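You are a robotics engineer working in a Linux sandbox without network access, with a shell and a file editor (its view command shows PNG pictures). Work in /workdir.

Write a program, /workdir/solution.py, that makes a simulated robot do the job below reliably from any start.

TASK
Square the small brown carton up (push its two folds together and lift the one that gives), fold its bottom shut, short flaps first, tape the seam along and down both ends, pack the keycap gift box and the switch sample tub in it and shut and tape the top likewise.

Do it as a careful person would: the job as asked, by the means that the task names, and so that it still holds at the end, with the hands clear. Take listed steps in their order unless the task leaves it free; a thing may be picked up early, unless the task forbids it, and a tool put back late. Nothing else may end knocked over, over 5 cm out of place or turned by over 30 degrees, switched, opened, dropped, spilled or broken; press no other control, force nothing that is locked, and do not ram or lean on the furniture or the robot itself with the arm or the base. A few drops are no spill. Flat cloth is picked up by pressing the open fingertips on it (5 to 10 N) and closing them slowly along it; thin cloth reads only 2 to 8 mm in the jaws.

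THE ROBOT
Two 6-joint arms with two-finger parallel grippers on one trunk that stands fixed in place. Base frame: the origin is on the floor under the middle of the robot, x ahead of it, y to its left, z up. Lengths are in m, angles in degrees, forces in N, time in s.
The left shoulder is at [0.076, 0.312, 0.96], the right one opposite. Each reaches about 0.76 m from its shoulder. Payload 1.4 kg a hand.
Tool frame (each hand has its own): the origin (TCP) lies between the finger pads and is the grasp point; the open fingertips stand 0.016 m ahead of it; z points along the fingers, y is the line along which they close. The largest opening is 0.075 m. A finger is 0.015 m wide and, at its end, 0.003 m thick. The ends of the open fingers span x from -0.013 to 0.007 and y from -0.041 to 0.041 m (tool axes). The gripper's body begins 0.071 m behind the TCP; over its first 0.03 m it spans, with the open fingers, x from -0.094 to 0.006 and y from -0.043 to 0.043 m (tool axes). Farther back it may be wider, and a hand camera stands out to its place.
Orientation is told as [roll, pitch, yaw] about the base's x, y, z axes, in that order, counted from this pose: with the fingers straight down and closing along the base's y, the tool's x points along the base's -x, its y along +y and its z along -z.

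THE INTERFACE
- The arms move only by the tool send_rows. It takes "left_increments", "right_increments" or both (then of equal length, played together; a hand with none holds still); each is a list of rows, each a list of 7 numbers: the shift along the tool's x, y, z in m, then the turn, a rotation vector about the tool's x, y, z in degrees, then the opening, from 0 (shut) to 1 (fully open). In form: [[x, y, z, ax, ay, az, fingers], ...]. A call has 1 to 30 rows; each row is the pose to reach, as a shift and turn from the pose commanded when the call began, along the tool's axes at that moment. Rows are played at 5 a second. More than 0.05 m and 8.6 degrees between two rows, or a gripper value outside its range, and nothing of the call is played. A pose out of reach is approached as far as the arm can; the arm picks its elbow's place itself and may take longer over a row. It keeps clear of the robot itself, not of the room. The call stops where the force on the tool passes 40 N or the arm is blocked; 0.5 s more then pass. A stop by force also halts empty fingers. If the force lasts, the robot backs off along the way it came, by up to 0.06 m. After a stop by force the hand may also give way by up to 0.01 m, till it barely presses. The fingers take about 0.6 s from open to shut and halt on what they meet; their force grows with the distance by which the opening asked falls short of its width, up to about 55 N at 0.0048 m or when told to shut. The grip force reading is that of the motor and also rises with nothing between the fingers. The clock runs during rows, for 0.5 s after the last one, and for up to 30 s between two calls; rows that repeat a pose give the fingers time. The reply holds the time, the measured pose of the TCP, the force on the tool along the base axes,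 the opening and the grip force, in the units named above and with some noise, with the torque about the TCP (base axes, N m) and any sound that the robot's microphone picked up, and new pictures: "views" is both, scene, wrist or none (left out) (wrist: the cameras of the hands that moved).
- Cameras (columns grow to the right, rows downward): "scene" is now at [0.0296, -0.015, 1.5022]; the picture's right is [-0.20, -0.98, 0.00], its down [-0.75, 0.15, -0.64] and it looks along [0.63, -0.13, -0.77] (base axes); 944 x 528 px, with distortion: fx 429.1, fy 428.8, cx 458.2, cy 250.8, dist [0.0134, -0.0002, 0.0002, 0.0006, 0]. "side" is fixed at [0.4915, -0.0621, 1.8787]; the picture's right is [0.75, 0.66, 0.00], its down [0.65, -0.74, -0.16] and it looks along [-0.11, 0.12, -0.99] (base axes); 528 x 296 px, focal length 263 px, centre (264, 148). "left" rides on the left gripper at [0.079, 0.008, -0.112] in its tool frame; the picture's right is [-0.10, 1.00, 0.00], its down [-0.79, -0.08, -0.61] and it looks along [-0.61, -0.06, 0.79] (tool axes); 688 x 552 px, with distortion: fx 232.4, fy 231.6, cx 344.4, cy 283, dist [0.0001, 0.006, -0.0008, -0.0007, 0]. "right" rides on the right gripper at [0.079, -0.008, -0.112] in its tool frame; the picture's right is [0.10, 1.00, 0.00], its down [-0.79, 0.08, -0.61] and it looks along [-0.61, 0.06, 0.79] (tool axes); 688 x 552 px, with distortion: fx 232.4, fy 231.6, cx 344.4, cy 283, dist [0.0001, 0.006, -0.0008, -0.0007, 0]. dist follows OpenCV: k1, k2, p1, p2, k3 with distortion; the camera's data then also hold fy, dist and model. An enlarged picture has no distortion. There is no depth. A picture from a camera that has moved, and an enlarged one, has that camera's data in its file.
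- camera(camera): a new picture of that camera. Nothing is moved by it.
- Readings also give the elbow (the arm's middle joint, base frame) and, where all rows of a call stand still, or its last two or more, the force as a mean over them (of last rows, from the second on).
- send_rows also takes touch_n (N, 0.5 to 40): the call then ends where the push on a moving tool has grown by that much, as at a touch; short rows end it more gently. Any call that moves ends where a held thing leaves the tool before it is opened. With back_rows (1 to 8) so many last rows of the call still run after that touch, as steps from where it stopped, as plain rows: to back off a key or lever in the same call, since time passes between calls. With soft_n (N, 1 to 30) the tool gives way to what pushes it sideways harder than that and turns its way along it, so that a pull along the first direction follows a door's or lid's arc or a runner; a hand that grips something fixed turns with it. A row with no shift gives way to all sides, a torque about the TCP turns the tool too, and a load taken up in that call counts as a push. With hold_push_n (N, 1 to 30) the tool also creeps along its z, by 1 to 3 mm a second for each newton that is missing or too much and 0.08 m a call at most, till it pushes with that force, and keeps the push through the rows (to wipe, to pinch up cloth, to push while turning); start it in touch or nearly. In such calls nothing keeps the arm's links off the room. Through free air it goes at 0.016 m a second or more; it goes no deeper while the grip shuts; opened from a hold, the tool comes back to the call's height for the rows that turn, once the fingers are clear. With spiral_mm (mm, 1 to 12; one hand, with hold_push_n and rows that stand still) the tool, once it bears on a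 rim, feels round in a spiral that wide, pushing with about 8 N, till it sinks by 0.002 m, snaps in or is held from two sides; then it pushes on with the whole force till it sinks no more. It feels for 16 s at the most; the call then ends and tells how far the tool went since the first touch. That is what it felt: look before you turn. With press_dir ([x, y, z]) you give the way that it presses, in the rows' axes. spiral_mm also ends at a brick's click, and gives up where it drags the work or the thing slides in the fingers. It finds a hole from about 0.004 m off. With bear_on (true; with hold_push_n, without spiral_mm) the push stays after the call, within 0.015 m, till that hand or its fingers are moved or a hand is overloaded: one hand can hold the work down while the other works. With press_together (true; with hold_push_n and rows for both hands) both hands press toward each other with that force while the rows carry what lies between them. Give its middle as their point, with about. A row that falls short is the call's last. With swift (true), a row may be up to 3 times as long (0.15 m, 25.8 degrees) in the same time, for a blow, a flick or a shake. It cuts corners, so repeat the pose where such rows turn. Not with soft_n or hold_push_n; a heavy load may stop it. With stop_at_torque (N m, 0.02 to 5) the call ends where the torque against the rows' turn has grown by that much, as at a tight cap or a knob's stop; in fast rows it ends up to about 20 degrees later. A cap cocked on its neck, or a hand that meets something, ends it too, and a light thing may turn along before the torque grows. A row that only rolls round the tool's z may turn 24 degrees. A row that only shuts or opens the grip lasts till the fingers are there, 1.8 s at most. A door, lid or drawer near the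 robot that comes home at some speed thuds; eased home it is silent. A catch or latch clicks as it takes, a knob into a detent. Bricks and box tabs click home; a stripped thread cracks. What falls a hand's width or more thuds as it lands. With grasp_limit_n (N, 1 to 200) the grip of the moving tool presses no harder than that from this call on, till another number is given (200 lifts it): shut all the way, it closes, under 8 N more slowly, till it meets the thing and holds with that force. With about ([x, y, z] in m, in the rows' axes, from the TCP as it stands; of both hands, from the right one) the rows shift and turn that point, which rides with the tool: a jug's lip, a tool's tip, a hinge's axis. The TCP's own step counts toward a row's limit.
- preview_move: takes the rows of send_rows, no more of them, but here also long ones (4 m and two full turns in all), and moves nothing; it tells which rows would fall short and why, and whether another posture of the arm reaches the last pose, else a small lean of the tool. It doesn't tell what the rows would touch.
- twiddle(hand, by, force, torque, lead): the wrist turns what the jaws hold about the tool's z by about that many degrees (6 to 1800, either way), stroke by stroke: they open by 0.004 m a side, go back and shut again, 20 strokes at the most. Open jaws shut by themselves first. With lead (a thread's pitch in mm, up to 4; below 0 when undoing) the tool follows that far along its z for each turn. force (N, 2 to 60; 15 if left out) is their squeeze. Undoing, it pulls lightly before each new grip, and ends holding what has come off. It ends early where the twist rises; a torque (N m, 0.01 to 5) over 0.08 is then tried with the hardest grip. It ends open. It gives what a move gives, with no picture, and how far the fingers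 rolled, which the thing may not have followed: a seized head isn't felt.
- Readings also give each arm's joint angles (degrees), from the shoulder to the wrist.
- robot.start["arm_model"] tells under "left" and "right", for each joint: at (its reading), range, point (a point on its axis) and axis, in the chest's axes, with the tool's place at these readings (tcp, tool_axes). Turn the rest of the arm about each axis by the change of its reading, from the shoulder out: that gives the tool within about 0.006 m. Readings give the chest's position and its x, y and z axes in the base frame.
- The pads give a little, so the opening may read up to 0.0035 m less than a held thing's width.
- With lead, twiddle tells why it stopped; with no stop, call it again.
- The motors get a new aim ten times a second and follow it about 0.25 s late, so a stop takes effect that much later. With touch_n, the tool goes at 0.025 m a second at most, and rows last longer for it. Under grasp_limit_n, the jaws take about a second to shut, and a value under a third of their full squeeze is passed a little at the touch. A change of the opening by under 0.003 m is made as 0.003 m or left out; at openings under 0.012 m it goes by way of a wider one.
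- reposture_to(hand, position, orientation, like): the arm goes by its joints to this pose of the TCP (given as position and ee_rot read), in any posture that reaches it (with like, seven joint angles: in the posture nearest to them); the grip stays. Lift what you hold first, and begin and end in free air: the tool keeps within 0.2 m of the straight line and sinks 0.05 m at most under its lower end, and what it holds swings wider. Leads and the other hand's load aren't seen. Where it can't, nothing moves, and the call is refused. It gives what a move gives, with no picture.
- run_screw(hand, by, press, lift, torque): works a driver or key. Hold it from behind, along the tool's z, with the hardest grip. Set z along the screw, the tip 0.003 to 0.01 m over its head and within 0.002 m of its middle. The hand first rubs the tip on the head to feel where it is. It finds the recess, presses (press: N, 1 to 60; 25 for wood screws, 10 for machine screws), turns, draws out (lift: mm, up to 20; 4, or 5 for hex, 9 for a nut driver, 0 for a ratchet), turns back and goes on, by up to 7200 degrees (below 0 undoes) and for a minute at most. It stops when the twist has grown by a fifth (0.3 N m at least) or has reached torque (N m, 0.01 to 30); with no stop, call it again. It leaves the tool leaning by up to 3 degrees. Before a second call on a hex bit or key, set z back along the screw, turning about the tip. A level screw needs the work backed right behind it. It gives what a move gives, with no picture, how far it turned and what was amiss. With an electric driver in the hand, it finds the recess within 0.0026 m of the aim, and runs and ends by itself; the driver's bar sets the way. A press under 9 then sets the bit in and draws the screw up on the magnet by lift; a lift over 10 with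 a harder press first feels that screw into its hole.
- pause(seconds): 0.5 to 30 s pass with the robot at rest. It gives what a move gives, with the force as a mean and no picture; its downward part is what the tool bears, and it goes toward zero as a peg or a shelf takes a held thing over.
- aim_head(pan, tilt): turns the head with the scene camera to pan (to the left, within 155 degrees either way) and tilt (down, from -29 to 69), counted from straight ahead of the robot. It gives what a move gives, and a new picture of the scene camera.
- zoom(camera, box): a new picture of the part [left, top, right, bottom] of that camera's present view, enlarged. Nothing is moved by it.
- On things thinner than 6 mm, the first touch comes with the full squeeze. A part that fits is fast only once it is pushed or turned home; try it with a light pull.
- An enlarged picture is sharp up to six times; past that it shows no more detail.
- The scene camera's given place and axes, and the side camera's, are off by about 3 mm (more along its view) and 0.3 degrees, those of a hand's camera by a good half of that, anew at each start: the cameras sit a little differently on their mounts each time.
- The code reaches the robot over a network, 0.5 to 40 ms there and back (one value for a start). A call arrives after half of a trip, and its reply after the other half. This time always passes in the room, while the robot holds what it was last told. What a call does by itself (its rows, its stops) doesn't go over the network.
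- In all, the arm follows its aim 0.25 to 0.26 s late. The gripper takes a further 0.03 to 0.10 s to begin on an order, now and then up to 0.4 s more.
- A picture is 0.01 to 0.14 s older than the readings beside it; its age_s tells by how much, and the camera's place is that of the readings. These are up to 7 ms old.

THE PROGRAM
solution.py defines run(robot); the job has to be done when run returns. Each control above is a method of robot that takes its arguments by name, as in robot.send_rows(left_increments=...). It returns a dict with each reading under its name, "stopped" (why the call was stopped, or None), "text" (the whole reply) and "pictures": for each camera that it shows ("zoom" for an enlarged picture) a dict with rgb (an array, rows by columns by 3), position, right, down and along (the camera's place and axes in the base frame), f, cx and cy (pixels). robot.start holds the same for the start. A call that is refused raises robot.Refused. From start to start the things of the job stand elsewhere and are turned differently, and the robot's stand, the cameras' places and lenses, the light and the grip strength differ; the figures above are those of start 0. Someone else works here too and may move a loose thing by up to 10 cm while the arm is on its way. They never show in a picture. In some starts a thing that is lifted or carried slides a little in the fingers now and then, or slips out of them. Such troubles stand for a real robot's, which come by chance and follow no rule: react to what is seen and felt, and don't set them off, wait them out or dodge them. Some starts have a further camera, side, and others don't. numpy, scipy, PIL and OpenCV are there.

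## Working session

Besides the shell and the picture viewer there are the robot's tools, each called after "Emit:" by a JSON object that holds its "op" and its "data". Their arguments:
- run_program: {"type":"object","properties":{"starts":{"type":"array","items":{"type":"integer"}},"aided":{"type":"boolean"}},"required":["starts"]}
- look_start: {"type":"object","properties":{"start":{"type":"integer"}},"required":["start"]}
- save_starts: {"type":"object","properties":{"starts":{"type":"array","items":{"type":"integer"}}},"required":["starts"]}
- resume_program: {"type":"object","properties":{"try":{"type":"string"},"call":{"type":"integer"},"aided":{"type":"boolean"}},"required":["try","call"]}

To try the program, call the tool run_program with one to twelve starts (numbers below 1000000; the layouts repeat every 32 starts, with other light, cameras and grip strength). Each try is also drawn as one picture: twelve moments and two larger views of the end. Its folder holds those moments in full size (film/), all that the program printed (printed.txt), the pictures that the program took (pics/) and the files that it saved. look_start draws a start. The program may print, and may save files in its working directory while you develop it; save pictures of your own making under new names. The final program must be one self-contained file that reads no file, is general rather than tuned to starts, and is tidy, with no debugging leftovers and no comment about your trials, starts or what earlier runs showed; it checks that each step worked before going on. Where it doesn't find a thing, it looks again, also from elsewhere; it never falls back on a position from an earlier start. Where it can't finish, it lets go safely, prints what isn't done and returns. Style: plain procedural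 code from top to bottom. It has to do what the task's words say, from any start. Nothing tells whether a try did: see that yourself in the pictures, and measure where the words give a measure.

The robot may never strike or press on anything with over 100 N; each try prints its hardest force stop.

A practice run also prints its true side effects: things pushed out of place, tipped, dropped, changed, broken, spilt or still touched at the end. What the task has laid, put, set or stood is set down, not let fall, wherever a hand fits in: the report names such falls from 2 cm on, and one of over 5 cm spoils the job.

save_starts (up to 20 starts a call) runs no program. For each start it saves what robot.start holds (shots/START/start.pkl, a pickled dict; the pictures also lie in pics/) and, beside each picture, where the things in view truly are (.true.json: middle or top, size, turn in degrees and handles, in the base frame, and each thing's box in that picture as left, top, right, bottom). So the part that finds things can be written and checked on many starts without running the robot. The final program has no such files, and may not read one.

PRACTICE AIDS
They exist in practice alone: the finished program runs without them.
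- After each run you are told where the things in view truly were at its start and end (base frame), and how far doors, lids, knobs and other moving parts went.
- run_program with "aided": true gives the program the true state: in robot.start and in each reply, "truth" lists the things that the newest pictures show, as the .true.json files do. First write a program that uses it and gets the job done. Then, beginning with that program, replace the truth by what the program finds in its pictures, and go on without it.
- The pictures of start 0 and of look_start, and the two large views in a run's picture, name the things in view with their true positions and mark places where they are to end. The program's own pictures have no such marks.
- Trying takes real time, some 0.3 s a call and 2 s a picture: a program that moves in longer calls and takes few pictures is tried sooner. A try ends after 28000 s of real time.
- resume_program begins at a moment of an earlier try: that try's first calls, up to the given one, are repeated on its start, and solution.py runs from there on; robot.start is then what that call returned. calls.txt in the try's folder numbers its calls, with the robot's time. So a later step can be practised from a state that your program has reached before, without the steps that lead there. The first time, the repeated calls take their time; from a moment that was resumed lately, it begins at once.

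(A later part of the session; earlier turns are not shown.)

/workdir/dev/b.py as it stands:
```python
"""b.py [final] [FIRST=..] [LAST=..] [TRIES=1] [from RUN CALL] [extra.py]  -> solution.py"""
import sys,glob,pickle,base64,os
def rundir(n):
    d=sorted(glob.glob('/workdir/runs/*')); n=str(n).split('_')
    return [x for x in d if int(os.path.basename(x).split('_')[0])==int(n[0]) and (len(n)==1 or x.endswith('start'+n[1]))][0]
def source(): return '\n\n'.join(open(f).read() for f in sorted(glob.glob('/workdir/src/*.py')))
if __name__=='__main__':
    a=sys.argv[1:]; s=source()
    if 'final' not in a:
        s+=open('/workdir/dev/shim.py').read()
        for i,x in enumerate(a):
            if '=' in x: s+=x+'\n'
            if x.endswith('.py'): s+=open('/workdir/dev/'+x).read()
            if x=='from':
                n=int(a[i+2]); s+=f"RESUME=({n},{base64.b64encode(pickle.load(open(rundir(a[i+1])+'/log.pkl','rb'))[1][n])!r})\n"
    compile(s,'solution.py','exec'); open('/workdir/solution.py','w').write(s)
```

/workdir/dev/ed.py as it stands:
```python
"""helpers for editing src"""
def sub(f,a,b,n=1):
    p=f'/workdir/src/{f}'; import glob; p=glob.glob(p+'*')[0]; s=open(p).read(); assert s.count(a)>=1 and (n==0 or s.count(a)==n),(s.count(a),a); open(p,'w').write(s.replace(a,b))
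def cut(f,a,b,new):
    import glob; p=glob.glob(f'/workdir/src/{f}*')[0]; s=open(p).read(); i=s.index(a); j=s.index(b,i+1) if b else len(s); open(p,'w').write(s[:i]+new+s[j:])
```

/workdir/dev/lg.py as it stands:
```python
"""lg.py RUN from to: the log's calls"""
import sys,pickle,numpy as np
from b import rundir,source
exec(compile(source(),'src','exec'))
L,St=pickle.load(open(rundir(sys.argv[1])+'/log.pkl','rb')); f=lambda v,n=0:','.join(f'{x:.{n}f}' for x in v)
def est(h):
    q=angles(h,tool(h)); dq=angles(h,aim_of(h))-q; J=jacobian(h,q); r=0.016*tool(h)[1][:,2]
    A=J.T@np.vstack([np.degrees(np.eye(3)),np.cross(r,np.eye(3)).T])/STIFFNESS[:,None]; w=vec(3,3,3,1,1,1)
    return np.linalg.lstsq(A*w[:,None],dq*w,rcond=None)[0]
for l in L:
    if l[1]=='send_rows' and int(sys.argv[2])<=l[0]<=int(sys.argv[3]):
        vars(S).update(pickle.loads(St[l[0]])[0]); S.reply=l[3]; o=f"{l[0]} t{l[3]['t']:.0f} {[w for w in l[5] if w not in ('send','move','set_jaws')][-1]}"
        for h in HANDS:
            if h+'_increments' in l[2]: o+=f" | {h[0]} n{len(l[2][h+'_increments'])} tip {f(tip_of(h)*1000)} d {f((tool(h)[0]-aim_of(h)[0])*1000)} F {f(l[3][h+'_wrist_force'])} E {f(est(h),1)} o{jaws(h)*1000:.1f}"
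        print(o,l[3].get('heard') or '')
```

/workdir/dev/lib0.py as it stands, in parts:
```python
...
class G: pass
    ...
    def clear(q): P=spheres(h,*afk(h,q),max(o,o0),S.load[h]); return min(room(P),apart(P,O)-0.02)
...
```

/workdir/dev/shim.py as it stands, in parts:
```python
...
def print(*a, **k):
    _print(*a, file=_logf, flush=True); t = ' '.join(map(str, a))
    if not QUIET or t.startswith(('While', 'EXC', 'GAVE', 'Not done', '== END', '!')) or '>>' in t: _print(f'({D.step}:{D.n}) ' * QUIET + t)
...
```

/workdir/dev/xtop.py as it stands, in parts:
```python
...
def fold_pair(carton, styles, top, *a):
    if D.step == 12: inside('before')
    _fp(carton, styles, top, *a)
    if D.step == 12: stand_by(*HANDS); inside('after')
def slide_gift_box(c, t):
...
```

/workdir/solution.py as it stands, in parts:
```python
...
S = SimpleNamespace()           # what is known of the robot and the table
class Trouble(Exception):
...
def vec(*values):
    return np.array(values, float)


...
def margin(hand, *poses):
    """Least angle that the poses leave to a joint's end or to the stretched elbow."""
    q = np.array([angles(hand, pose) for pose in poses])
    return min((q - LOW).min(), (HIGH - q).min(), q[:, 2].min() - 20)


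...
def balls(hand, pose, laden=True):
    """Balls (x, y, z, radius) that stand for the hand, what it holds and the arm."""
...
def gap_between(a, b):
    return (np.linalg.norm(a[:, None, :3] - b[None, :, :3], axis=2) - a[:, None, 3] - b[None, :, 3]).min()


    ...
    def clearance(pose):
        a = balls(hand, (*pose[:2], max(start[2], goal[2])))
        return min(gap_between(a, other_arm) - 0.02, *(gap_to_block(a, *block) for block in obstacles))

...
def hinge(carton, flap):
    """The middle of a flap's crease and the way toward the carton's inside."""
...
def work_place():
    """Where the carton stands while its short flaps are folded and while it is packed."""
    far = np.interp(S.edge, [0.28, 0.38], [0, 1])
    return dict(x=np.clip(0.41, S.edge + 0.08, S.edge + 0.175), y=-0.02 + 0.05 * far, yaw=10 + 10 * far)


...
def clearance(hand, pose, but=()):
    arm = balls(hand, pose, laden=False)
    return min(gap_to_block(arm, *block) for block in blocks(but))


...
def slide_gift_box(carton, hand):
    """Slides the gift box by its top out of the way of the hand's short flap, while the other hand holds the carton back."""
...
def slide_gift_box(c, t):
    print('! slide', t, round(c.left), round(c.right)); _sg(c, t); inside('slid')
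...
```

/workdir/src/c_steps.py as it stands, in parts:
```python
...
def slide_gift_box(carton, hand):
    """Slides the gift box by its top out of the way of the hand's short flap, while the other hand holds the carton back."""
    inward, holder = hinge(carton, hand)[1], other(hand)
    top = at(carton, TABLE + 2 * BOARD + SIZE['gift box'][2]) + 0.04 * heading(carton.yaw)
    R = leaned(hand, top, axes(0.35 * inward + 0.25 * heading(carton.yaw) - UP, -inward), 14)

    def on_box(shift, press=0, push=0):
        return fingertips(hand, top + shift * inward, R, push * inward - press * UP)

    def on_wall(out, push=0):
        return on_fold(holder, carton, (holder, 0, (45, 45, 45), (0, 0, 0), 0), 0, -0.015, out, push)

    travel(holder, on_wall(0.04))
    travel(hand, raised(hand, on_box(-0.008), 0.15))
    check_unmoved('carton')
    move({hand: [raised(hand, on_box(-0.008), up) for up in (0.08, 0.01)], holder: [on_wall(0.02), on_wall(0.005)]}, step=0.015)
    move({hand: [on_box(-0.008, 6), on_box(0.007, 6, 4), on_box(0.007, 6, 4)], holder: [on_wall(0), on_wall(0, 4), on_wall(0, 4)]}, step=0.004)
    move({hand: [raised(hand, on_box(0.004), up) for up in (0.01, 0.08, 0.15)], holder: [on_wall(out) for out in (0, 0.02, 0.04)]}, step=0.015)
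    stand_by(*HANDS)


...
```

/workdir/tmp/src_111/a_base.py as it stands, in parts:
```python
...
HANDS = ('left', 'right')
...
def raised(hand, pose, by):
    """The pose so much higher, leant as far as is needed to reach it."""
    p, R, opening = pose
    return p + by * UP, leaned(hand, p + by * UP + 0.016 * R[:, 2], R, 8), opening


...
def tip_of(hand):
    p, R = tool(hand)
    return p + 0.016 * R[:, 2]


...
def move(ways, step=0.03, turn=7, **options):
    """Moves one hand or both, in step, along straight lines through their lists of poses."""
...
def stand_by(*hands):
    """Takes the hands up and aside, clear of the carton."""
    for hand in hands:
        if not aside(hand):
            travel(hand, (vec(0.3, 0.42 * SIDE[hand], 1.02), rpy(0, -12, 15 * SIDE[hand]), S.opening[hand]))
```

```bash
cd /workdir/dev; python3 lg.py 116_143 405 465 | grep slide | cut -c1-210; python3 - <<'E'
import pickle,numpy as np
L=pickle.load(open('/workdir/runs/116_start143/log.pkl','rb'))[0]
for l in L:
    if l[1]=='send_rows' and 'slide_gift_box' in l[5][-3:] and l[3].get('truth'): print(l[0],[(t['name'][-14:],t.get('centre'),t.get('now')) for t in l[3]['truth'] if 'gift' in t['name'] or 'right top flap' in t['name'] or t['name'].endswith('carton')])
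E
```

```text
410 t836 slide_gift_box | l n10 tip 436,143,823 d 0,-0,0 F -2,0,0 E 0.4,-0.3,-0.5 o0.0 | r n10 tip 514,25,795 d -1,0,2 F -0,0,1 E 0.5,0.5,-1.6 o0.0 
411 t840 slide_gift_box | l n17 tip 442,130,828 d -2,3,-3 F -1,1,0 E 0.2,-0.8,0.8 o0.0 | r n17 tip 506,31,782 d 11,-16,8 F 1,-6,14 E -0.6,5.6,-7.6 o0.0 
412 t842 slide_gift_box | l n12 tip 427,177,822 d 2,0,-0 F 2,-1,-1 E -0.5,0.4,1.0 o0.0 | r n12 tip 512,37,936 d 1,0,3 F -5,-4,-2 E 0.5,0.5,-1.6 o0.0 
435 t899 slide_gift_box | l n10 tip 435,141,823 d 1,-1,1 F -2,1,-0 E 0.0,0.2,0.0 o0.0 | r n10 tip 515,25,794 d 0,-0,1 F -0,0,2 E 0.3,0.3,-0.9 o0.0 
436 t903 slide_gift_box | l n17 tip 441,130,828 d -1,4,-2 F -1,2,0 E 0.6,-1.8,-0.4 o0.0 | r n17 tip 507,34,782 d 12,-13,8 F -3,-8,10 E -0.8,4.9,-7.1 o0.0 
437 t906 slide_gift_box | l n12 tip 425,174,821 d 1,-1,-1 F 2,0,-0 E -1.0,1.6,2.8 o0.0 | r n12 tip 511,36,933 d 1,-0,0 F 0,1,-1 E -0.2,0.0,-0.2 o0.0 
460 t962 slide_gift_box | l n10 tip 436,138,823 d 1,-0,1 F -2,-0,1 E 0.6,-0.9,-1.4 o0.0 | r n10 tip 516,22,795 d 1,1,2 F -1,-0,1 E 0.5,0.5,-1.6 o0.0 
461 t966 slide_gift_box | l n17 tip 442,126,828 d -2,4,-3 F -1,1,0 E 0.5,-1.5,-0.2 o0.0 | r n17 tip 508,36,782 d 12,-8,8 F -1,-3,9 E -0.7,3.9,-6.2 o0.0 
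462 t969 slide_gift_box | l n12 tip 426,172,822 d 1,-0,-0 F 1,-1,-1 E -0.5,0.6,1.1 o0.0 | r n12 tip 513,34,934 d 1,1,1 F -5,-4,-4 E -0.1,-0.0,-0.2 o0.0 
407 [('l brown carton', [0.541, 0.042, 0.792], None), ('eycap gift box', [0.515, 0.021, 0.765], None), ('right top flap', [0.491, -0.055, 0.844], 82.2)]
408 [('l brown carton', [0.541, 0.042, 0.792], None), ('eycap gift box', [0.515, 0.021, 0.765], None), ('right top flap', [0.491, -0.055, 0.844], 82.2)]
410 [('l brown carton', [0.541, 0.042, 0.792], None), ('eycap gift box', [0.515, 0.021, 0.765], None), ('right top flap', [0.491, -0.055, 0.844], 82.2)]
411 [('l brown carton', [0.541, 0.042, 0.792], None), ('eycap gift box', [0.515, 0.021, 0.765], None), ('right top flap', [0.491, -0.055, 0.843], 84.7)]
412 [('l brown carton', [0.541, 0.042, 0.792], None), ('eycap gift box', [0.515, 0.021, 0.765], None), ('right top flap', [0.491, -0.055, 0.843], 84.7)]
432 [('l brown carton', [0.541, 0.042, 0.792], None), ('eycap gift box', [0.515, 0.021, 0.765], None), ('right top flap', [0.491, -0.056, 0.844], 82.6)]
433 [('l brown carton', [0.541, 0.042, 0.792], None), ('eycap gift box', [0.515, 0.021, 0.765], None), ('right top flap', [0.491, -0.056, 0.844], 82.6)]
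435 [('l brown carton', [0.541, 0.042, 0.792], None), ('eycap gift box', [0.515, 0.021, 0.765], None), ('right top flap', [0.491, -0.056, 0.844], 82.6)]
436 [('l brown carton', [0.541, 0.042, 0.792], None), ('eycap gift box', [0.515, 0.024, 0.765], None), ('right top flap', [0.491, -0.055, 0.844], 82.5)]
437 [('l brown carton', [0.541, 0.042, 0.792], None), ('eycap gift box', [0.515, 0.024, 0.765], None), ('right top flap', [0.491, -0.055, 0.844], 82.5)]
457 [('l brown carton', [0.543, 0.038, 0.792], None), ('eycap gift box', [0.517, 0.02, 0.765], None), ('right top flap', [0.492, -0.059, 0.844], 82.7)]
458 [('l brown carton', [0.543, 0.038, 0.792], None), ('eycap gift box', [0.517, 0.02, 0.765], None), ('right top flap', [0.492, -0.059, 0.844], 82.7)]
460 [('l brown carton', [0.543, 0.038, 0.792], None), ('eycap gift box', [0.517, 0.02, 0.765], None), ('right top flap', [0.492, -0.059, 0.844], 82.7)]
461 [('l brown carton', [0.543, 0.039, 0.792], None), ('eycap gift box', [0.516, 0.027, 0.765], None), ('right top flap', [0.493, -0.059, 0.844], 82.6)]
462 [('l brown carton', [0.543, 0.039, 0.792], None), ('eycap gift box', [0.516, 0.027, 0.765], None), ('right top flap', [0.493, -0.059, 0.844], 82.6)]
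```

```bash
cd /workdir/dev; cat > e_.py <<'E'
from ed import *
cut('c_',"    move({hand: [on_box(-0.008, 6), on_box(0.007","    stand_by(*HANDS)",'''    move({hand: [on_box(-0.008, 4)], holder: [on_wall(0)]}, step=0.004)
    for push in range(3, 11):
        move({hand: [on_box(0.01, 4, push)], holder: [on_wall(0, 4)]}, step=0.004)
        if (tip_of(hand) - top) @ inward > 0.009:
            break
    move({hand: [raised(hand, on_box(0.01), up) for up in (0.01, 0.08, 0.15)], holder: [on_wall(out) for out in (0, 0.02, 0.04)]}, step=0.015)
''')
E
python3 e_.py; python3 b.py QUIET=1 LAST=12 from 115_143 404 xtop.py
```

```text
(no output)
```

Emit:
{"op": "resume_program", "data": {"try": "115_start143", "call": 404, "aided": true}}

```text
start 143: the program ran to its end; ended at 884 s after 26 calls; force stops 0; side effects: none; picture: runs/117_start143/film.png
truly, at the start (base frame, m): small brown carton middle [0.528, -0.202, 0.742], turned -98.0 degrees; keycap gift box middle [0.555, 0.028, 0.758], turned 103.0 degrees; small brown carton inside top [0.484, -0.196, 0.818], turned -98.0 degrees; switch sample tub middle [0.497, 0.143, 0.761], turned -79.0 degrees; small brown carton back bottom flap middle [0.42, -0.338, 0.751], turned to 0.0 degrees (shut 90.0, open 0.0); small brown carton back wall middle [0.508, -0.35, 0.751], turned to 178.0 degrees (shut 90.0, open 0.0); small brown carton front bottom flap middle [0.44, -0.19, 0.742], turned to 0.0 degrees (shut 90.0, open 0.0); small brown carton left bottom flap middle [0.449, -0.156, 0.748], turned to 0.0 degrees (shut 90.0, open 0.0); small brown carton left wall middle [0.533, -0.167, 0.748], turned to 2.0 degrees (shut 90.0, open 0.0); small brown carton back top flap middle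 [0.596, -0.363, 0.751], turned to 0.0 degrees (shut 90.0, open 0.0); folded green t-shirt middle [0.536, 0.414, 0.77], turned -89.0 degrees; folded green t-shirt middle [0.533, 0.405, 0.75], turned -91.0 degrees; small brown carton front top flap middle [0.616, -0.214, 0.742], turned to 0.0 degrees (shut 90.0, open 0.0); small brown carton left top flap middle [0.617, -0.179, 0.748], turned to 0.0 degrees (shut 90.0, open 0.0); teal tape gun middle [0.6, -0.604, 0.769], turned 4.0 degrees
truly, at the end (base frame, m): small brown carton middle [0.541, 0.045, 0.792], turned -72.0 degrees; keycap gift box middle [0.515, 0.032, 0.765], turned 109.0 degrees; small brown carton inside top [0.468, 0.021, 0.748], turned -72.0 degrees; switch sample tub middle [0.45, 0.005, 0.765], turned 149.0 degrees; teal tape gun middle [0.476, -0.542, 0.769], turned 28.0 degrees; folded green t-shirt middle [0.536, 0.414, 0.77], turned -89.0 degrees; folded green t-shirt middle [0.533, 0.405, 0.75], turned -91.0 degrees; small brown carton left wall middle [0.435, 0.124, 0.792], turned to 87.4 degrees (shut 90.0, open 0.0); small brown carton left top flap middle [0.448, 0.089, 0.835], turned to 96.0 degrees (shut 90.0, open 0.0)
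truly, parts that move: small brown carton back bottom flap turns from 90 (shut) to 0 (open) degrees: 0 at the start, 0 to 90.2 on the way, 90.1 at the end; small brown carton back wall turns from 90 (shut) to 0 (open) degrees: 178 at the start, 92.6 to 178 on the way, 92.6 at the end; small brown carton front bottom flap turns from 90 (shut) to 0 (open) degrees: 0 at the start, 0 to 90.2 on the way, 90.1 at the end; small brown carton left bottom flap turns from 90 (shut) to 0 (open) degrees: 0 at the start, 0 to 0 on the way, 0 at the end; small brown carton left wall turns from 90 (shut) to 0 (open) degrees: 2 at the start, 2 to 87.4 on the way, 87.4 at the end; small brown carton back top flap turns from 90 (shut) to 0 (open) degrees: 0 at the start, 0 to 0.3 on the way, 0.3 at the end; small brown carton front top flap turns from 90 (shut) to 0 (open) degrees: 0 at the start, -1.3 to 0 on the way, -1.3 at the end; small brown carton left top flap turns from 90 (shut) to 0 (open) degrees: 0 at the start, 0 to 157.8 on the way, 96 at the end
(12:406) ! slide right 89 80
(12:417) ! slid gift box [48.  -0.8] y1 tub [-22.2  -6.4] y41 l92 r84? c [469.  18.] 18
(12:419) ! before gift box [48.  -0.8] y1 tub [-22.2  -6.4] y41 l92 r84? c [469.  18.] 18
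(12:429) ! after gift box [48.  -0.8] y1 tub [-22.2  -6.4] y41 l96 r93? c [469.  18.] 18
(12:430) ! in carton gift box [ 48.  -4. -27.] y1 n430 tub [-22. -10. -27.] y41 n430 Kbf=90 fbf=90 lbf=90 rbf=90 ltf=96 rtf=93 Kw=93 lw=87 rw=87
(13:430) == END [430] t884
```

```bash
cd /workdir/dev; sed -i 's/@ inward > 0.009:/@ inward > 0.012:/' ../src/c_steps.py; python3 b.py QUIET=1 OFF=0.012 from 114_1026 331 xtop.py
```

```text
(no output)
```

Emit:
{"op": "resume_program", "data": {"try": "114_start1026", "call": 331, "aided": true}}

```text
start 1026: the program ran to its end; ended at 1056 s after 194 calls; force stops 0; side effects: none; picture: runs/118_start1026/film.png
truly, at the start (base frame, m): small brown carton middle [0.405, -0.025, 0.742], turned -90.0 degrees; keycap gift box middle [0.365, 0.177, 0.758], turned -178.0 degrees; small brown carton inside top [0.36, -0.025, 0.818], turned -90.0 degrees; switch sample tub middle [0.477, 0.259, 0.761], turned 26.0 degrees; folded green t-shirt middle [0.386, 0.564, 0.77], turned -89.0 degrees; folded green t-shirt middle [0.383, 0.555, 0.75], turned -91.0 degrees; teal tape gun middle [0.444, -0.441, 0.769], turned 10.0 degrees; small brown carton right bottom flap middle [0.32, -0.21, 0.744], turned to -0.0 degrees (shut 90.0, open 0.0); small brown carton right wall middle [0.405, -0.21, 0.744], turned to 2.0 degrees (shut 90.0, open 0.0); small brown carton right top flap middle [0.49, -0.21, 0.744], turned to -0.0 degrees (shut 90.0, open 0.0); small brown carton back bottom flap middle [0.316, -0.175, 0.751], turned to 0.0 degrees (shut 90.0, open 0.0); small brown carton back wall middle [0.405, -0.175, 0.751], turned to 178.0 degrees (shut 90.0, open 0.0); small brown carton back top flap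 middle [0.494, -0.175, 0.751], turned to 0.0 degrees (shut 90.0, open 0.0); green t-shirt middle [0.454, 0.9, 0.742], its own corners (two of the hem, then the upper outer ends) [[0.272, 0.765, 0.742], [0.272, 1.034, 0.745], [0.542, 1.109, 0.743], [0.542, 0.691, 0.743]], the middle of its top edge [0.615, 0.9, 0.742], 100% lying open; mould leaflet middle [0.671, 0.41, 0.873], turned 90.0 degrees
truly, at the end (base frame, m): small brown carton middle [0.48, -0.103, 0.792], turned -52.0 degrees; keycap gift box middle [0.461, -0.125, 0.765], turned 130.0 degrees; small brown carton inside top [0.42, -0.15, 0.748], turned -52.0 degrees; switch sample tub middle [0.4, -0.167, 0.765], turned -43.0 degrees; folded green t-shirt middle [0.386, 0.564, 0.77], turned -89.0 degrees; teal tape gun middle [0.44, -0.438, 0.769], turned 10.0 degrees; small brown carton back top flap middle [0.393, -0.179, 0.843], turned to 90.4 degrees (shut 90.0, open 0.0); folded green t-shirt middle [0.383, 0.555, 0.75], turned -91.0 degrees; small brown carton back wall middle [0.363, -0.202, 0.792], turned to 92.6 degrees (shut 90.0, open 0.0); small brown carton right top flap middle [0.466, -0.211, 0.836], turned to 94.2 degrees (shut 90.0, open 0.0); small brown carton right wall middle [0.49, -0.241, 0.792], turned to 87.4 degrees (shut 90.0, open 0.0); small brown carton front top flap middle [0.45, -0.126, 0.843], turned to 90.5 degrees (shut 90.0, open 0.0); small brown carton back bottom flap middle [0.393, -0.179, 0.742], turned to 90.0 degrees (shut 90.0, open 0.0); small brown carton left top flap middle [0.377, -0.093, 0.835], turned to 96.2 degrees (shut 90.0, open 0.0); small brown carton left wall middle [0.353, -0.064, 0.792], turned to 87.4 degrees (shut 90.0, open 0.0); mould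 leaflet middle [0.671, 0.41, 0.873], turned 90.0 degrees
truly, parts that move: small brown carton right bottom flap turns from 90 (shut) to 0 (open) degrees: -0 at the start, -0 to 151.6 on the way, 89.7 at the end; small brown carton right wall turns from 90 (shut) to 0 (open) degrees: 2 at the start, 2 to 135 on the way, 87.4 at the end; small brown carton right top flap turns from 90 (shut) to 0 (open) degrees: -0 at the start, -0 to 155.2 on the way, 94.2 at the end; small brown carton back bottom flap turns from 90 (shut) to 0 (open) degrees: 0 at the start, -22.4 to 90.4 on the way, 90 at the end; small brown carton back wall turns from 90 (shut) to 0 (open) degrees: 178 at the start, 45 to 178 on the way, 92.6 at the end; small brown carton back top flap turns from 90 (shut) to 0 (open) degrees: 0 at the start, -1.5 to 90.4 on the way, 90.4 at the end; small brown carton left bottom flap turns from 90 (shut) to 0 (open) degrees: 0 at the start, -0.3 to 151 on the way, 89.7 at the end; small brown carton left wall turns from 90 (shut) to 0 (open) degrees: 2 at the start, 2 to 135 on the way, 87.4 at the end
(12:368) ! before gift box [44.8 11.7] y3 tub [-25.4   1.3] y10 l-2 r0 c [414. -25.] 13
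(12:385) ! after gift box [44.8 11.7] y3 tub [-25.4   1.3] y10 l82 r92 c [414. -25.] 13
(12:386) While folding the top's short flaps: a short flap stands up again.
(12:389) ! slide left 79 96
(12:401) ! slid gift box [46.7 -2. ] y2 tub [-25.4   1.3] y10 l82 r91 c [415. -27.] 13
(12:403) ! before gift box [46.7 -2. ] y2 tub [-25.4   1.3] y10 l82 r91 c [415. -27.] 13
(12:413) ! after gift box [46.7 -2. ] y2 tub [-25.4   1.3] y10 l96 r94 c [415. -27.] 13
(12:414) ! in carton gift box [ 47.  -5. -27.] y2 n414 tub [-25.  -2. -27.] y10 n414 Kbf=90 fbf=90 lbf=90 rbf=90 ltf=96 rtf=94 Kw=92 lw=88 rw=88
(16:525) == END [525] t1056
```

```bash
cd /workdir/dev; cp -r ../src ../tmp/src_118; cat > ks.py <<'E'
from b import source
exec(compile(source(),'src','exec'))
S.error={h:np.zeros(14) for h in HANDS}; S.load={h:[] for h in HANDS}; S.tries=0
cur={}; rec=[]
def note(ways):
    for goals in zip(*ways.values()):
        cur.update(zip(ways,goals))
        rec.append((min(margin(h,cur[h]) for h in cur), gap_between(*(balls(h,cur[h]) for h in HANDS)) if len(cur)==2 else 1, min(clearance(h,cur[h],['carton']) for h in cur)))
def travel(h,g,but=()): note({h:[g]}); rec2.append(round(clearance(h,g),3))
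def move(ways,**k): note(ways)
def check_unmoved(n): pass
def stand_by(*h): pass
def tip_of(h): n[0]+=1; return vec(0,0,0)+(n[0]>4)*hinge(c,h)[1]*5-hinge(c,h)[1]*2
for S.edge in (0.235,0.285,0.335,0.385):
  for dx,dy,dyaw in ((0,0,0),(0.018,0,5),(-0.018,0,-5)):
    for h in HANDS:
        w=work_place(); c=SimpleNamespace(x=w['x']+dx,y=w['y']+dy,yaw=w['yaw']+dyaw,lying=False,sealed=True,shear=90,far=0,near=0,left=82,right=82); S.things={'carton':c}
        cur.clear(); rec=[]; rec2=[]; n=[0]; slide_gift_box(c,h); print(S.edge,dx,h,np.min(rec,axis=0).round(3),rec2)
E
python3 ks.py; python3 b.py final; python3 - <<'E'
import ast,re
s=open('/workdir/solution.py').read(); t=ast.parse(s)
names=[n.name for n in t.body if isinstance(n,(ast.FunctionDef,ast.ClassDef))]
print([n for n in names if len(re.findall(r'\b'+n+r'\b',s))<2], len(names)-len(set(names)), max(map(len,s.split('\n'))))
E
```

```text
0.235 0 left [18.631  0.023  0.036] [np.float64(0.042), np.float64(0.014)]
0.235 0 right [3.2766e+01 2.8000e-02 3.6000e-02] [np.float64(0.042), np.float64(0.014)]
0.235 0.018 left [12.197  0.021  0.03 ] [np.float64(0.03), np.float64(0.014)]
0.235 0.018 right [2.8871e+01 2.7000e-02 3.6000e-02] [np.float64(0.042), np.float64(0.014)]
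0.235 -0.018 left [2.5524e+01 2.4000e-02 3.6000e-02] [np.float64(0.042), np.float64(0.014)]
0.235 -0.018 right [3.5864e+01 2.8000e-02 3.7000e-02] [np.float64(0.042), np.float64(0.014)]
0.285 0 left [18.489  0.023  0.036] [np.float64(0.042), np.float64(0.014)]
0.285 0 right [3.2481e+01 2.8000e-02 3.6000e-02] [np.float64(0.042), np.float64(0.014)]
0.285 0.018 left [12.041  0.021  0.036] [np.float64(0.042), np.float64(0.014)]
0.285 0.018 right [2.8527e+01 2.7000e-02 3.6000e-02] [np.float64(0.042), np.float64(0.014)]
0.285 -0.018 left [2.5401e+01 2.4000e-02 3.6000e-02] [np.float64(0.042), np.float64(0.014)]
0.285 -0.018 right [3.5626e+01 2.8000e-02 3.7000e-02] [np.float64(0.042), np.float64(0.014)]
0.335 0 left [16.799  0.022  0.036] [np.float64(0.042), np.float64(0.014)]
0.335 0 right [2.8415e+01 2.7000e-02 3.6000e-02] [np.float64(0.042), np.float64(0.014)]
0.335 0.018 left [10.25   0.02   0.036] [np.float64(0.042), np.float64(0.014)]
0.335 0.018 right [23.485  0.027  0.036] [np.float64(0.042), np.float64(0.014)]
0.335 -0.018 left [2.3841e+01 2.3000e-02 3.7000e-02] [np.float64(0.042), np.float64(0.014)]
0.335 -0.018 right [3.2252e+01 2.8000e-02 3.6000e-02] [np.float64(0.042), np.float64(0.014)]
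0.385 0 left [5.009 0.021 0.036] [np.float64(0.042), np.float64(0.014)]
0.385 0 right [7.587 0.026 0.035] [np.float64(0.042), np.float64(0.014)]
0.385 0.018 left [2.956 0.019 0.036] [np.float64(0.041), np.float64(0.014)]
0.385 0.018 right [5.163 0.025 0.035] [np.float64(0.042), np.float64(0.014)]
0.385 -0.018 left [20.584  0.023  0.036] [np.float64(0.042), np.float64(0.014)]
0.385 -0.018 right [15.626  0.027  0.035] [np.float64(0.042), np.float64(0.014)]
['run'] 0 154
```

```bash
cd /workdir/dev; python3 b.py final; cp ../solution.py ../tmp/final_119.py; grep -c "DEV SHIM" ../solution.py
```

```text
0
```

Emit:
{"op": "run_program", "data": {"starts": [154,155,156,157,158,159,160,161,162,163,164,165]}}

```text
start 154: the program ran to its end; ended at 1066 s after 540 calls; force stops 0; side effects: none; picture: runs/119_start154/film.png
truly, at the start (base frame, m): small brown carton middle [0.483, -0.162, 0.742], turned -85.0 degrees; keycap gift box middle [0.346, 0.038, 0.758], turned -98.0 degrees; small brown carton inside top [0.439, -0.166, 0.818], turned -85.0 degrees; switch sample tub middle [0.455, 0.142, 0.761], turned 70.0 degrees; small brown carton back bottom flap middle [0.408, -0.319, 0.751], turned to 0.0 degrees (shut 90.0, open 0.0); small brown carton front bottom flap middle [0.395, -0.17, 0.742], turned to 0.0 degrees (shut 90.0, open 0.0); small brown carton left bottom flap middle [0.396, -0.134, 0.748], turned to 0.0 degrees (shut 90.0, open 0.0); small brown carton back wall middle [0.496, -0.311, 0.751], turned to 178.0 degrees (shut 90.0, open 0.0); folded green t-shirt middle [0.436, 0.414, 0.77], turned -89.0 degrees; small brown carton left wall middle [0.48, -0.127, 0.748], turned to 2.0 degrees (shut 90.0, open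 0.0); folded green t-shirt middle [0.433, 0.405, 0.75], turned -91.0 degrees; small brown carton back top flap middle [0.585, -0.304, 0.751], turned to 0.0 degrees (shut 90.0, open 0.0); small brown carton front top flap middle [0.572, -0.154, 0.742], turned to 0.0 degrees (shut 90.0, open 0.0); small brown carton left top flap middle [0.565, -0.12, 0.748], turned to 0.0 degrees (shut 90.0, open 0.0); macro pad leaflet middle [0.721, -0.3, 0.873], turned 90.0 degrees; teal tape gun middle [0.508, -0.607, 0.769], turned -1.0 degrees
truly, at the end (base frame, m): small brown carton middle [0.487, -0.078, 0.792], turned -45.0 degrees; keycap gift box middle [0.464, -0.1, 0.765], turned -42.0 degrees; small brown carton inside top [0.433, -0.133, 0.748], turned -45.0 degrees; switch sample tub middle [0.419, -0.154, 0.765], turned 24.0 degrees; folded green t-shirt middle [0.436, 0.414, 0.77], turned -89.0 degrees; folded green t-shirt middle [0.433, 0.405, 0.75], turned -91.0 degrees; small brown carton back top flap middle [0.41, -0.164, 0.843], turned to 90.3 degrees (shut 90.0, open 0.0); small brown carton back wall middle [0.383, -0.191, 0.792], turned to 92.6 degrees (shut 90.0, open 0.0); small brown carton right top flap middle [0.486, -0.188, 0.838], turned to 92.3 degrees (shut 90.0, open 0.0); small brown carton right wall middle [0.514, -0.214, 0.792], turned to 87.4 degrees (shut 90.0, open 0.0); teal tape gun middle [0.508, -0.606, 0.769], turned 0.0 degrees; small brown carton left top flap middle [0.384, -0.081, 0.838], turned to 92.4 degrees (shut 90.0, open 0.0); small brown carton back bottom flap middle [0.41, -0.164, 0.742], turned to 90.0 degrees (shut 90.0, open 0.0); small brown carton front top flap middle [0.46, -0.105, 0.843], turned to 90.4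 degrees (shut 90.0, open 0.0); small brown carton left wall middle [0.356, -0.056, 0.792], turned to 87.4 degrees (shut 90.0, open 0.0); small brown carton left bottom flap middle [0.384, -0.081, 0.745], turned to 89.7 degrees (shut 90.0, open 0.0)
truly, parts that move: small brown carton back bottom flap turns from 90 (shut) to 0 (open) degrees: 0 at the start, -9.2 to 90.4 on the way, 90 at the end; small brown carton front bottom flap turns from 90 (shut) to 0 (open) degrees: 0 at the start, -3.9 to 90.4 on the way, 90 at the end; small brown carton left bottom flap turns from 90 (shut) to 0 (open) degrees: 0 at the start, -1 to 153.7 on the way, 89.7 at the end; small brown carton back wall turns from 90 (shut) to 0 (open) degrees: 178 at the start, 45 to 178 on the way, 92.6 at the end; small brown carton left wall turns from 90 (shut) to 0 (open) degrees: 2 at the start, 2 to 135 on the way, 87.4 at the end; small brown carton back top flap turns from 90 (shut) to 0 (open) degrees: 0 at the start, -2 to 90.4 on the way, 90.3 at the end; small brown carton front top flap turns from 90 (shut) to 0 (open) degrees: 0 at the start, -8.4 to 90.4 on the way, 90.4 at the end; small brown carton left top flap turns from 90 (shut) to 0 (open) degrees: 0 at the start, 0 to 153.2 on the way, 92.4 at the end
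While shutting and taping the bottom: a move was stopped (stopped in row 7 (right hand): the held thing left the tool; the commanded pose is now the measured one).
The carton is packed and taped shut.

start 155: the program ran to its end; ended at 998 s after 513 calls; force stops 0; side effects: none; picture: runs/119_start155/film.png
truly, at the start (base frame, m): small brown carton middle [0.384, -0.023, 0.742], turned -84.0 degrees; keycap gift box middle [0.385, 0.183, 0.758], turned 59.0 degrees; small brown carton inside top [0.34, -0.027, 0.818], turned -84.0 degrees; switch sample tub middle [0.547, 0.151, 0.761], turned -153.0 degrees; small brown carton front bottom flap middle [0.296, -0.032, 0.742], turned to 0.0 degrees (shut 90.0, open 0.0); small brown carton left bottom flap middle [0.296, 0.003, 0.748], turned to 0.0 degrees (shut 90.0, open 0.0); small brown carton back bottom flap middle [0.312, -0.181, 0.751], turned to 0.0 degrees (shut 90.0, open 0.0); small brown carton left wall middle [0.38, 0.012, 0.748], turned to 2.0 degrees (shut 90.0, open 0.0); small brown carton back wall middle [0.4, -0.172, 0.751], turned to 178.0 degrees (shut 90.0, open 0.0); small brown carton front top flap middle [0.472, -0.013, 0.742], turned to 0.0 degrees (shut 90.0, open 0.0); small brown carton left top flap middle [0.465, 0.021, 0.748], turned to 0.0 degrees (shut 90.0, open 0.0); small brown carton back top flap middle [0.488, -0.162, 0.751], turned to 0.0 degrees (shut 90.0, open 0.0); macro pad leaflet middle [0.721, -0.15, 0.873], turned 90.0 degrees
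truly, at the end (base frame, m): small brown carton middle [0.497, -0.078, 0.792], turned -45.0 degrees; keycap gift box middle [0.474, -0.101, 0.765], turned -42.0 degrees; small brown carton inside top [0.443, -0.133, 0.748], turned -45.0 degrees; switch sample tub middle [0.429, -0.155, 0.765], turned 73.0 degrees; folded green t-shirt middle [0.436, 0.564, 0.77], turned -89.0 degrees; teal tape gun middle [0.491, -0.445, 0.769], turned -1.0 degrees; small brown carton back top flap middle [0.421, -0.165, 0.843], turned to 90.3 degrees (shut 90.0, open 0.0); folded green t-shirt middle [0.433, 0.555, 0.75], turned -91.0 degrees; small brown carton back wall middle [0.394, -0.192, 0.792], turned to 92.6 degrees (shut 90.0, open 0.0); small brown carton right top flap middle [0.497, -0.188, 0.838], turned to 91.5 degrees (shut 90.0, open 0.0); small brown carton right wall middle [0.525, -0.214, 0.792], turned to 87.4 degrees (shut 90.0, open 0.0); small brown carton left top flap middle [0.394, -0.082, 0.837], turned to 93.8 degrees (shut 90.0, open 0.0); small brown carton back bottom flap middle [0.421, -0.165, 0.742], turned to 90.0 degrees (shut 90.0, open 0.0); small brown carton front top flap middle [0.471, -0.106, 0.843], turned to 90.4 degrees (shut 90.0, open 0.0); small brown carton left wall middle [0.366, -0.057, 0.792], turned to 87.4 degrees (shut 90.0, open 0.0); small brown carton left bottom flap middle [0.394, -0.082, 0.745], turned to 89.7 degrees (shut 90.0, open 0.0)
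truly, parts that move: small brown carton front bottom flap turns from 90 (shut) to 0 (open) degrees: 0 at the start, -1.5 to 90.4 on the way, 90 at the end; small brown carton left bottom flap turns from 90 (shut) to 0 (open) degrees: 0 at the start, -0.6 to 152.9 on the way, 89.7 at the end; small brown carton back bottom flap turns from 90 (shut) to 0 (open) degrees: 0 at the start, -16.2 to 90.4 on the way, 90 at the end; small brown carton left wall turns from 90 (shut) to 0 (open) degrees: 2 at the start, 2 to 135 on the way, 87.4 at the end; small brown carton back wall turns from 90 (shut) to 0 (open) degrees: 178 at the start, 45 to 178 on the way, 92.6 at the end; small brown carton front top flap turns from 90 (shut) to 0 (open) degrees: 0 at the start, -8.3 to 90.4 on the way, 90.4 at the end; small brown carton left top flap turns from 90 (shut) to 0 (open) degrees: 0 at the start, 0 to 155.4 on the way, 93.8 at the end; small brown carton back top flap turns from 90 (shut) to 0 (open) degrees: 0 at the start, -3.1 to 90.4 on the way, 90.3 at the end
The carton is packed and taped shut.

start 156: the program ran to its end; ended at 1027 s after 520 calls; force stops 0; side effects: none; picture: runs/119_start156/film.png
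truly, at the start (base frame, m): small brown carton middle [0.501, -0.103, 0.742], turned -68.0 degrees; keycap gift box middle [0.573, 0.173, 0.758], turned 3.0 degrees; small brown carton inside top [0.459, -0.12, 0.818], turned -68.0 degrees; switch sample tub middle [0.502, 0.091, 0.761], turned 15.0 degrees; folded green t-shirt middle [0.536, 0.514, 0.77], turned -89.0 degrees; folded green t-shirt middle [0.533, 0.505, 0.75], turned -91.0 degrees; teal tape gun middle [0.568, -0.491, 0.769], turned 10.0 degrees; small brown carton right bottom flap middle [0.49, -0.307, 0.744], turned to -0.0 degrees (shut 90.0, open 0.0); small brown carton back bottom flap middle [0.473, -0.275, 0.751], turned to 0.0 degrees (shut 90.0, open 0.0); small brown carton back wall middle [0.556, -0.243, 0.751], turned to 178.0 degrees (shut 90.0, open 0.0)
truly, at the end (base frame, m): small brown carton middle [0.532, -0.051, 0.792], turned -37.0 degrees; keycap gift box middle [0.511, -0.077, 0.765], turned -35.0 degrees; small brown carton inside top [0.486, -0.112, 0.748], turned -37.0 degrees; switch sample tub middle [0.467, -0.13, 0.765], turned -54.0 degrees; small brown carton back wall middle [0.445, -0.178, 0.792], turned to 92.6 degrees (shut 90.0, open 0.0); folded green t-shirt middle [0.536, 0.514, 0.77], turned -89.0 degrees; small brown carton back top flap middle [0.468, -0.147, 0.843], turned to 90.3 degrees (shut 90.0, open 0.0); folded green t-shirt middle [0.533, 0.505, 0.75], turned -91.0 degrees; teal tape gun middle [0.562, -0.487, 0.769], turned 10.0 degrees; small brown carton right top flap middle [0.546, -0.16, 0.838], turned to 91.0 degrees (shut 90.0, open 0.0); small brown carton left top flap middle [0.431, -0.069, 0.836], turned to 94.4 degrees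 (shut 90.0, open 0.0); small brown carton back bottom flap middle [0.468, -0.147, 0.742], turned to 90.0 degrees (shut 90.0, open 0.0); small brown carton right wall middle [0.578, -0.182, 0.792], turned to 87.4 degrees (shut 90.0, open 0.0); small brown carton front top flap middle [0.509, -0.082, 0.843], turned to 90.4 degrees (shut 90.0, open 0.0)
truly, parts that move: small brown carton right bottom flap turns from 90 (shut) to 0 (open) degrees: -0 at the start, -0.5 to 152.2 on the way, 89.8 at the end; small brown carton back bottom flap turns from 90 (shut) to 0 (open) degrees: 0 at the start, -9.2 to 90.4 on the way, 90 at the end; small brown carton back wall turns from 90 (shut) to 0 (open) degrees: 178 at the start, 45 to 178 on the way, 92.6 at the end; small brown carton left bottom flap turns from 90 (shut) to 0 (open) degrees: 0 at the start, -0.3 to 152.7 on the way, 89.7 at the end; small brown carton left wall turns from 90 (shut) to 0 (open) degrees: 2 at the start, 2 to 135 on the way, 87.4 at the end; small brown carton front bottom flap turns from 90 (shut) to 0 (open) degrees: 0 at the start, -5.4 to 90.4 on the way, 90 at the end; small brown carton left top flap turns from 90 (shut) to 0 (open) degrees: 0 at the start, 0 to 156.3 on the way, 94.4 at the end; small brown carton front top flap turns from 90 (shut) to 0 (open) degrees: 0 at the start, -8.2 to 90.4 on the way, 90.4 at the end
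The carton is packed and taped shut.

start 157: the program ran to its end; ended at 1062 s after 527 calls; force stops 0; side effects: none; picture: runs/119_start157/film.png
truly, at the start (base frame, m): small brown carton middle [0.438, -0.132, 0.742], turned -93.0 degrees; keycap gift box middle [0.434, 0.082, 0.758], turned 84.0 degrees; small brown carton inside top [0.394, -0.13, 0.818], turned -93.0 degrees; switch sample tub middle [0.636, 0.043, 0.761], turned -69.0 degrees; folded green t-shirt middle [0.436, 0.464, 0.77], turned -89.0 degrees; small brown carton back bottom flap middle [0.343, -0.278, 0.751], turned to 0.0 degrees (shut 90.0, open 0.0); folded green t-shirt middle [0.433, 0.455, 0.75], turned -91.0 degrees; small brown carton front bottom flap middle [0.35, -0.128, 0.742], turned to 0.0 degrees (shut 90.0, open 0.0); small brown carton left bottom flap middle [0.355, -0.093, 0.748], turned to 0.0 degrees (shut 90.0, open 0.0); small brown carton back wall middle [0.432, -0.282, 0.751], turned to 178.0 degrees (shut 90.0, open 0.0); small brown carton left wall middle [0.44, -0.097, 0.748], turned to 2.0 degrees (shut 90.0, open 0.0); small brown carton back top flap middle [0.52, -0.286, 0.751], turned to 0.0 degrees (shut 90.0, open 0.0); small brown carton front top flap middle [0.527, -0.136, 0.742], turned to 0.0 degrees (shut 90.0, open 0.0); small brown carton left top flap middle [0.525, -0.101, 0.748], turned to 0.0 degrees (shut 90.0, open 0.0); macro pad leaflet middle [0.721, -0.25, 0.873], turned 90.0 degrees
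truly, at the end (base frame, m): small brown carton middle [0.499, -0.074, 0.792], turned -47.0 degrees; keycap gift box middle [0.477, -0.093, 0.765], turned 133.0 degrees; small brown carton inside top [0.443, -0.126, 0.748], turned -47.0 degrees; switch sample tub middle [0.426, -0.146, 0.765], turned -86.0 degrees; folded green t-shirt middle [0.436, 0.464, 0.77], turned -89.0 degrees; folded green t-shirt middle [0.433, 0.455, 0.75], turned -91.0 degrees; small brown carton back top flap middle [0.419, -0.158, 0.843], turned to 90.3 degrees (shut 90.0, open 0.0); small brown carton back wall middle [0.391, -0.184, 0.792], turned to 92.6 degrees (shut 90.0, open 0.0); teal tape gun middle [0.47, -0.57, 0.769], turned 4.0 degrees; small brown carton right top flap middle [0.494, -0.184, 0.838], turned to 91.8 degrees (shut 90.0, open 0.0); small brown carton right wall middle [0.521, -0.21, 0.792], turned to 87.4 degrees (shut 90.0, open 0.0); small brown carton back bottom flap middle [0.419, -0.158, 0.742], turned to 90.0 degrees (shut 90.0, open 0.0); small brown carton left top flap middle [0.395, -0.074, 0.838], turned to 92.5 degrees (shut 90.0, open 0.0); small brown carton front top flap middle [0.471, -0.1, 0.843], turned to 90.4 degrees (shut 90.0, open 0.0); small brown carton left wall middle [0.368, -0.047, 0.792], turned to 87.4 degrees (shut 90.0, open 0.0); small brown carton left bottom flap middle [0.395, -0.074, 0.745], turned to 89.7 degrees (shut 90.0, open 0.0)
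truly, parts that move: small brown carton back bottom flap turns from 90 (shut) to 0 (open) degrees: 0 at the start, -11.4 to 90.4 on the way, 90 at the end; small brown carton front bottom flap turns from 90 (shut) to 0 (open) degrees: 0 at the start, -2.9 to 90.4 on the way, 90 at the end; small brown carton left bottom flap turns from 90 (shut) to 0 (open) degrees: 0 at the start, -0.8 to 154.2 on the way, 89.7 at the end; small brown carton back wall turns from 90 (shut) to 0 (open) degrees: 178 at the start, 45 to 178 on the way, 92.6 at the end; small brown carton left wall turns from 90 (shut) to 0 (open) degrees: 2 at the start, 2 to 135 on the way, 87.4 at the end; small brown carton back top flap turns from 90 (shut) to 0 (open) degrees: 0 at the start, -3.5 to 90.4 on the way, 90.3 at the end; small brown carton front top flap turns from 90 (shut) to 0 (open) degrees: 0 at the start, -7.9 to 90.4 on the way, 90.4 at the end; small brown carton left top flap turns from 90 (shut) to 0 (open) degrees: 0 at the start, 0 to 153.2 on the way, 92.5 at the end
The carton is packed and taped shut.

start 158: the program ran to its end; ended at 1028 s after 524 calls; force stops 0; side effects: none; picture: runs/119_start158/film.png
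truly, at the start (base frame, m): small brown carton middle [0.353, -0.05, 0.742], turned -72.0 degrees; keycap gift box middle [0.328, 0.211, 0.758], turned 102.0 degrees; small brown carton inside top [0.311, -0.064, 0.818], turned -72.0 degrees; switch sample tub middle [0.52, 0.062, 0.761], turned 52.0 degrees; folded green t-shirt middle [0.386, 0.564, 0.77], turned -89.0 degrees; folded green t-shirt middle [0.383, 0.555, 0.75], turned -91.0 degrees; small brown carton front bottom flap middle [0.269, -0.078, 0.742], turned to 0.0 degrees (shut 90.0, open 0.0); small brown carton left bottom flap middle [0.261, -0.043, 0.748], turned to 0.0 degrees (shut 90.0, open 0.0); small brown carton back bottom flap middle [0.316, -0.22, 0.751], turned to 0.0 degrees (shut 90.0, open 0.0); small brown carton left wall middle [0.342, -0.017, 0.748], turned to 2.0 degrees (shut 90.0, open 0.0); small brown carton back wall middle [0.4, -0.193, 0.751], turned to 178.0 degrees (shut 90.0, open 0.0); small brown carton left top flap middle [0.423, 0.01, 0.748], turned to 0.0 degrees (shut 90.0, open 0.0); small brown carton front top flap middle [0.437, -0.022, 0.742], turned to 0.0 degrees (shut 90.0, open 0.0); small brown carton back top flap middle [0.484, -0.165, 0.751], turned to 0.0 degrees (shut 90.0, open 0.0); mould leaflet middle [0.671, 0.41, 0.873], turned 90.0 degrees; green t-shirt middle [0.454, 0.9, 0.742], its own corners (two of the hem, then the upper outer ends) [[0.272, 0.765, 0.742], [0.272, 1.034, 0.745], [0.542, 1.109, 0.743], [0.542, 0.691, 0.743]], the middle of its top edge [0.615, 0.9, 0.742], 100% lying open
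truly, at the end (base frame, m): small brown carton middle [0.483, -0.101, 0.792], turned -51.0 degrees; keycap gift box middle [0.457, -0.118, 0.765], turned 133.0 degrees; small brown carton inside top [0.423, -0.149, 0.748], turned -51.0 degrees; switch sample tub middle [0.403, -0.164, 0.765], turned 137.0 degrees; folded green t-shirt middle [0.386, 0.564, 0.77], turned -89.0 degrees; folded green t-shirt middle [0.383, 0.555, 0.75], turned -91.0 degrees; small brown carton back top flap middle [0.397, -0.178, 0.843], turned to 90.3 degrees (shut 90.0, open 0.0); small brown carton back wall middle [0.367, -0.202, 0.792], turned to 92.6 degrees (shut 90.0, open 0.0); small brown carton right top flap middle [0.47, -0.21, 0.839], turned to 91.0 degrees (shut 90.0, open 0.0); teal tape gun middle [0.488, -0.47, 0.769], turned 13.0 degrees; small brown carton right wall middle [0.495, -0.238, 0.792], turned to 87.4 degrees (shut 90.0, open 0.0); small brown carton front top flap middle [0.453, -0.124, 0.843], turned to 90.3 degrees (shut 90.0, open 0.0); small brown carton back bottom flap middle [0.397, -0.178, 0.742], turned to 90.0 degrees (shut 90.0, open 0.0); small brown carton left top flap middle [0.38, -0.093, 0.838], turned to 91.9 degrees (shut 90.0, open 0.0); small brown carton left wall middle [0.355, -0.064, 0.792], turned to 87.4 degrees (shut 90.0, open 0.0); mould leaflet middle [0.671, 0.41, 0.873], turned 90.0 degrees
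truly, parts that move: small brown carton front bottom flap turns from 90 (shut) to 0 (open) degrees: 0 at the start, -2.9 to 90.4 on the way, 90 at the end; small brown carton left bottom flap turns from 90 (shut) to 0 (open) degrees: 0 at the start, 0 to 152.4 on the way, 89.7 at the end; small brown carton back bottom flap turns from 90 (shut) to 0 (open) degrees: 0 at the start, -13.7 to 90.4 on the way, 90 at the end; small brown carton left wall turns from 90 (shut) to 0 (open) degrees: 2 at the start, 2 to 135 on the way, 87.4 at the end; small brown carton back wall turns from 90 (shut) to 0 (open) degrees: 178 at the start, 45 to 178 on the way, 92.6 at the end; small brown carton left top flap turns from 90 (shut) to 0 (open) degrees: 0 at the start, 0 to 152.3 on the way, 91.9 at the end; small brown carton front top flap turns from 90 (shut) to 0 (open) degrees: 0 at the start, -6.6 to 90.4 on the way, 90.3 at the end; small brown carton back top flap turns from 90 (shut) to 0 (open) degrees: 0 at the start, -3 to 90.3 on the way, 90.3 at the end
The carton is packed and taped shut.

start 159: the program ran to its end; ended at 1050 s after 529 calls; force stops 0; side effects: none; picture: runs/119_start159/film.png
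truly, at the start (base frame, m): small brown carton middle [0.486, -0.192, 0.742], turned -90.0 degrees; keycap gift box middle [0.556, 0.095, 0.758], turned 47.0 degrees; small brown carton inside top [0.442, -0.192, 0.818], turned -90.0 degrees; switch sample tub middle [0.489, -0.021, 0.761], turned 127.0 degrees; small brown carton left bottom flap middle [0.402, -0.157, 0.748], turned to 0.0 degrees (shut 90.0, open 0.0); small brown carton front bottom flap middle [0.398, -0.192, 0.742], turned to 0.0 degrees (shut 90.0, open 0.0); small brown carton back bottom flap middle [0.397, -0.342, 0.751], turned to 0.0 degrees (shut 90.0, open 0.0); small brown carton left wall middle [0.487, -0.157, 0.748], turned to 2.0 degrees (shut 90.0, open 0.0); small brown carton back wall middle [0.486, -0.342, 0.751], turned to 178.0 degrees (shut 90.0, open 0.0); folded green t-shirt middle [0.536, 0.414, 0.77], turned -89.0 degrees; small brown carton left top flap middle [0.571, -0.158, 0.748], turned to 0.0 degrees (shut 90.0, open 0.0); folded green t-shirt middle [0.533, 0.405, 0.75], turned -91.0 degrees; small brown carton front top flap middle [0.575, -0.193, 0.742], turned to 0.0 degrees (shut 90.0, open 0.0); small brown carton back top flap middle [0.575, -0.343, 0.751], turned to 0.0 degrees (shut 90.0, open 0.0)
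truly, at the end (base frame, m): small brown carton middle [0.53, -0.047, 0.792], turned -37.0 degrees; keycap gift box middle [0.508, -0.072, 0.765], turned 148.0 degrees; small brown carton inside top [0.483, -0.108, 0.748], turned -37.0 degrees; switch sample tub middle [0.471, -0.13, 0.765], turned 30.0 degrees
truly, parts that move: small brown carton left bottom flap turns from 90 (shut) to 0 (open) degrees: 0 at the start, -0.4 to 151.3 on the way, 89.7 at the end; small brown carton front bottom flap turns from 90 (shut) to 0 (open) degrees: 0 at the start, -3.2 to 90.4 on the way, 90 at the end; small brown carton back bottom flap turns from 90 (shut) to 0 (open) degrees: 0 at the start, -10.6 to 90.4 on the way, 90 at the end; small brown carton left wall turns from 90 (shut) to 0 (open) degrees: 2 at the start, 2 to 135 on the way, 87.5 at the end; small brown carton back wall turns from 90 (shut) to 0 (open) degrees: 178 at the start, 45 to 178 on the way, 92.5 at the end; small brown carton left top flap turns from 90 (shut) to 0 (open) degrees: 0 at the start, -1.4 to 151.8 on the way, 91.5 at the end; small brown carton front top flap turns from 90 (shut) to 0 (open) degrees: 0 at the start, -7.8 to 90.4 on the way, 90.3 at the end; small brown carton back top flap turns from 90 (shut) to 0 (open) degrees: 0 at the start, -2.6 to 90.4 on the way, 90.3 at the end
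The carton is packed and taped shut.

start 160: the program ran to its end; ended at 1012 s after 516 calls; force stops 0; side effects: none; picture: runs/119_start160/film.png
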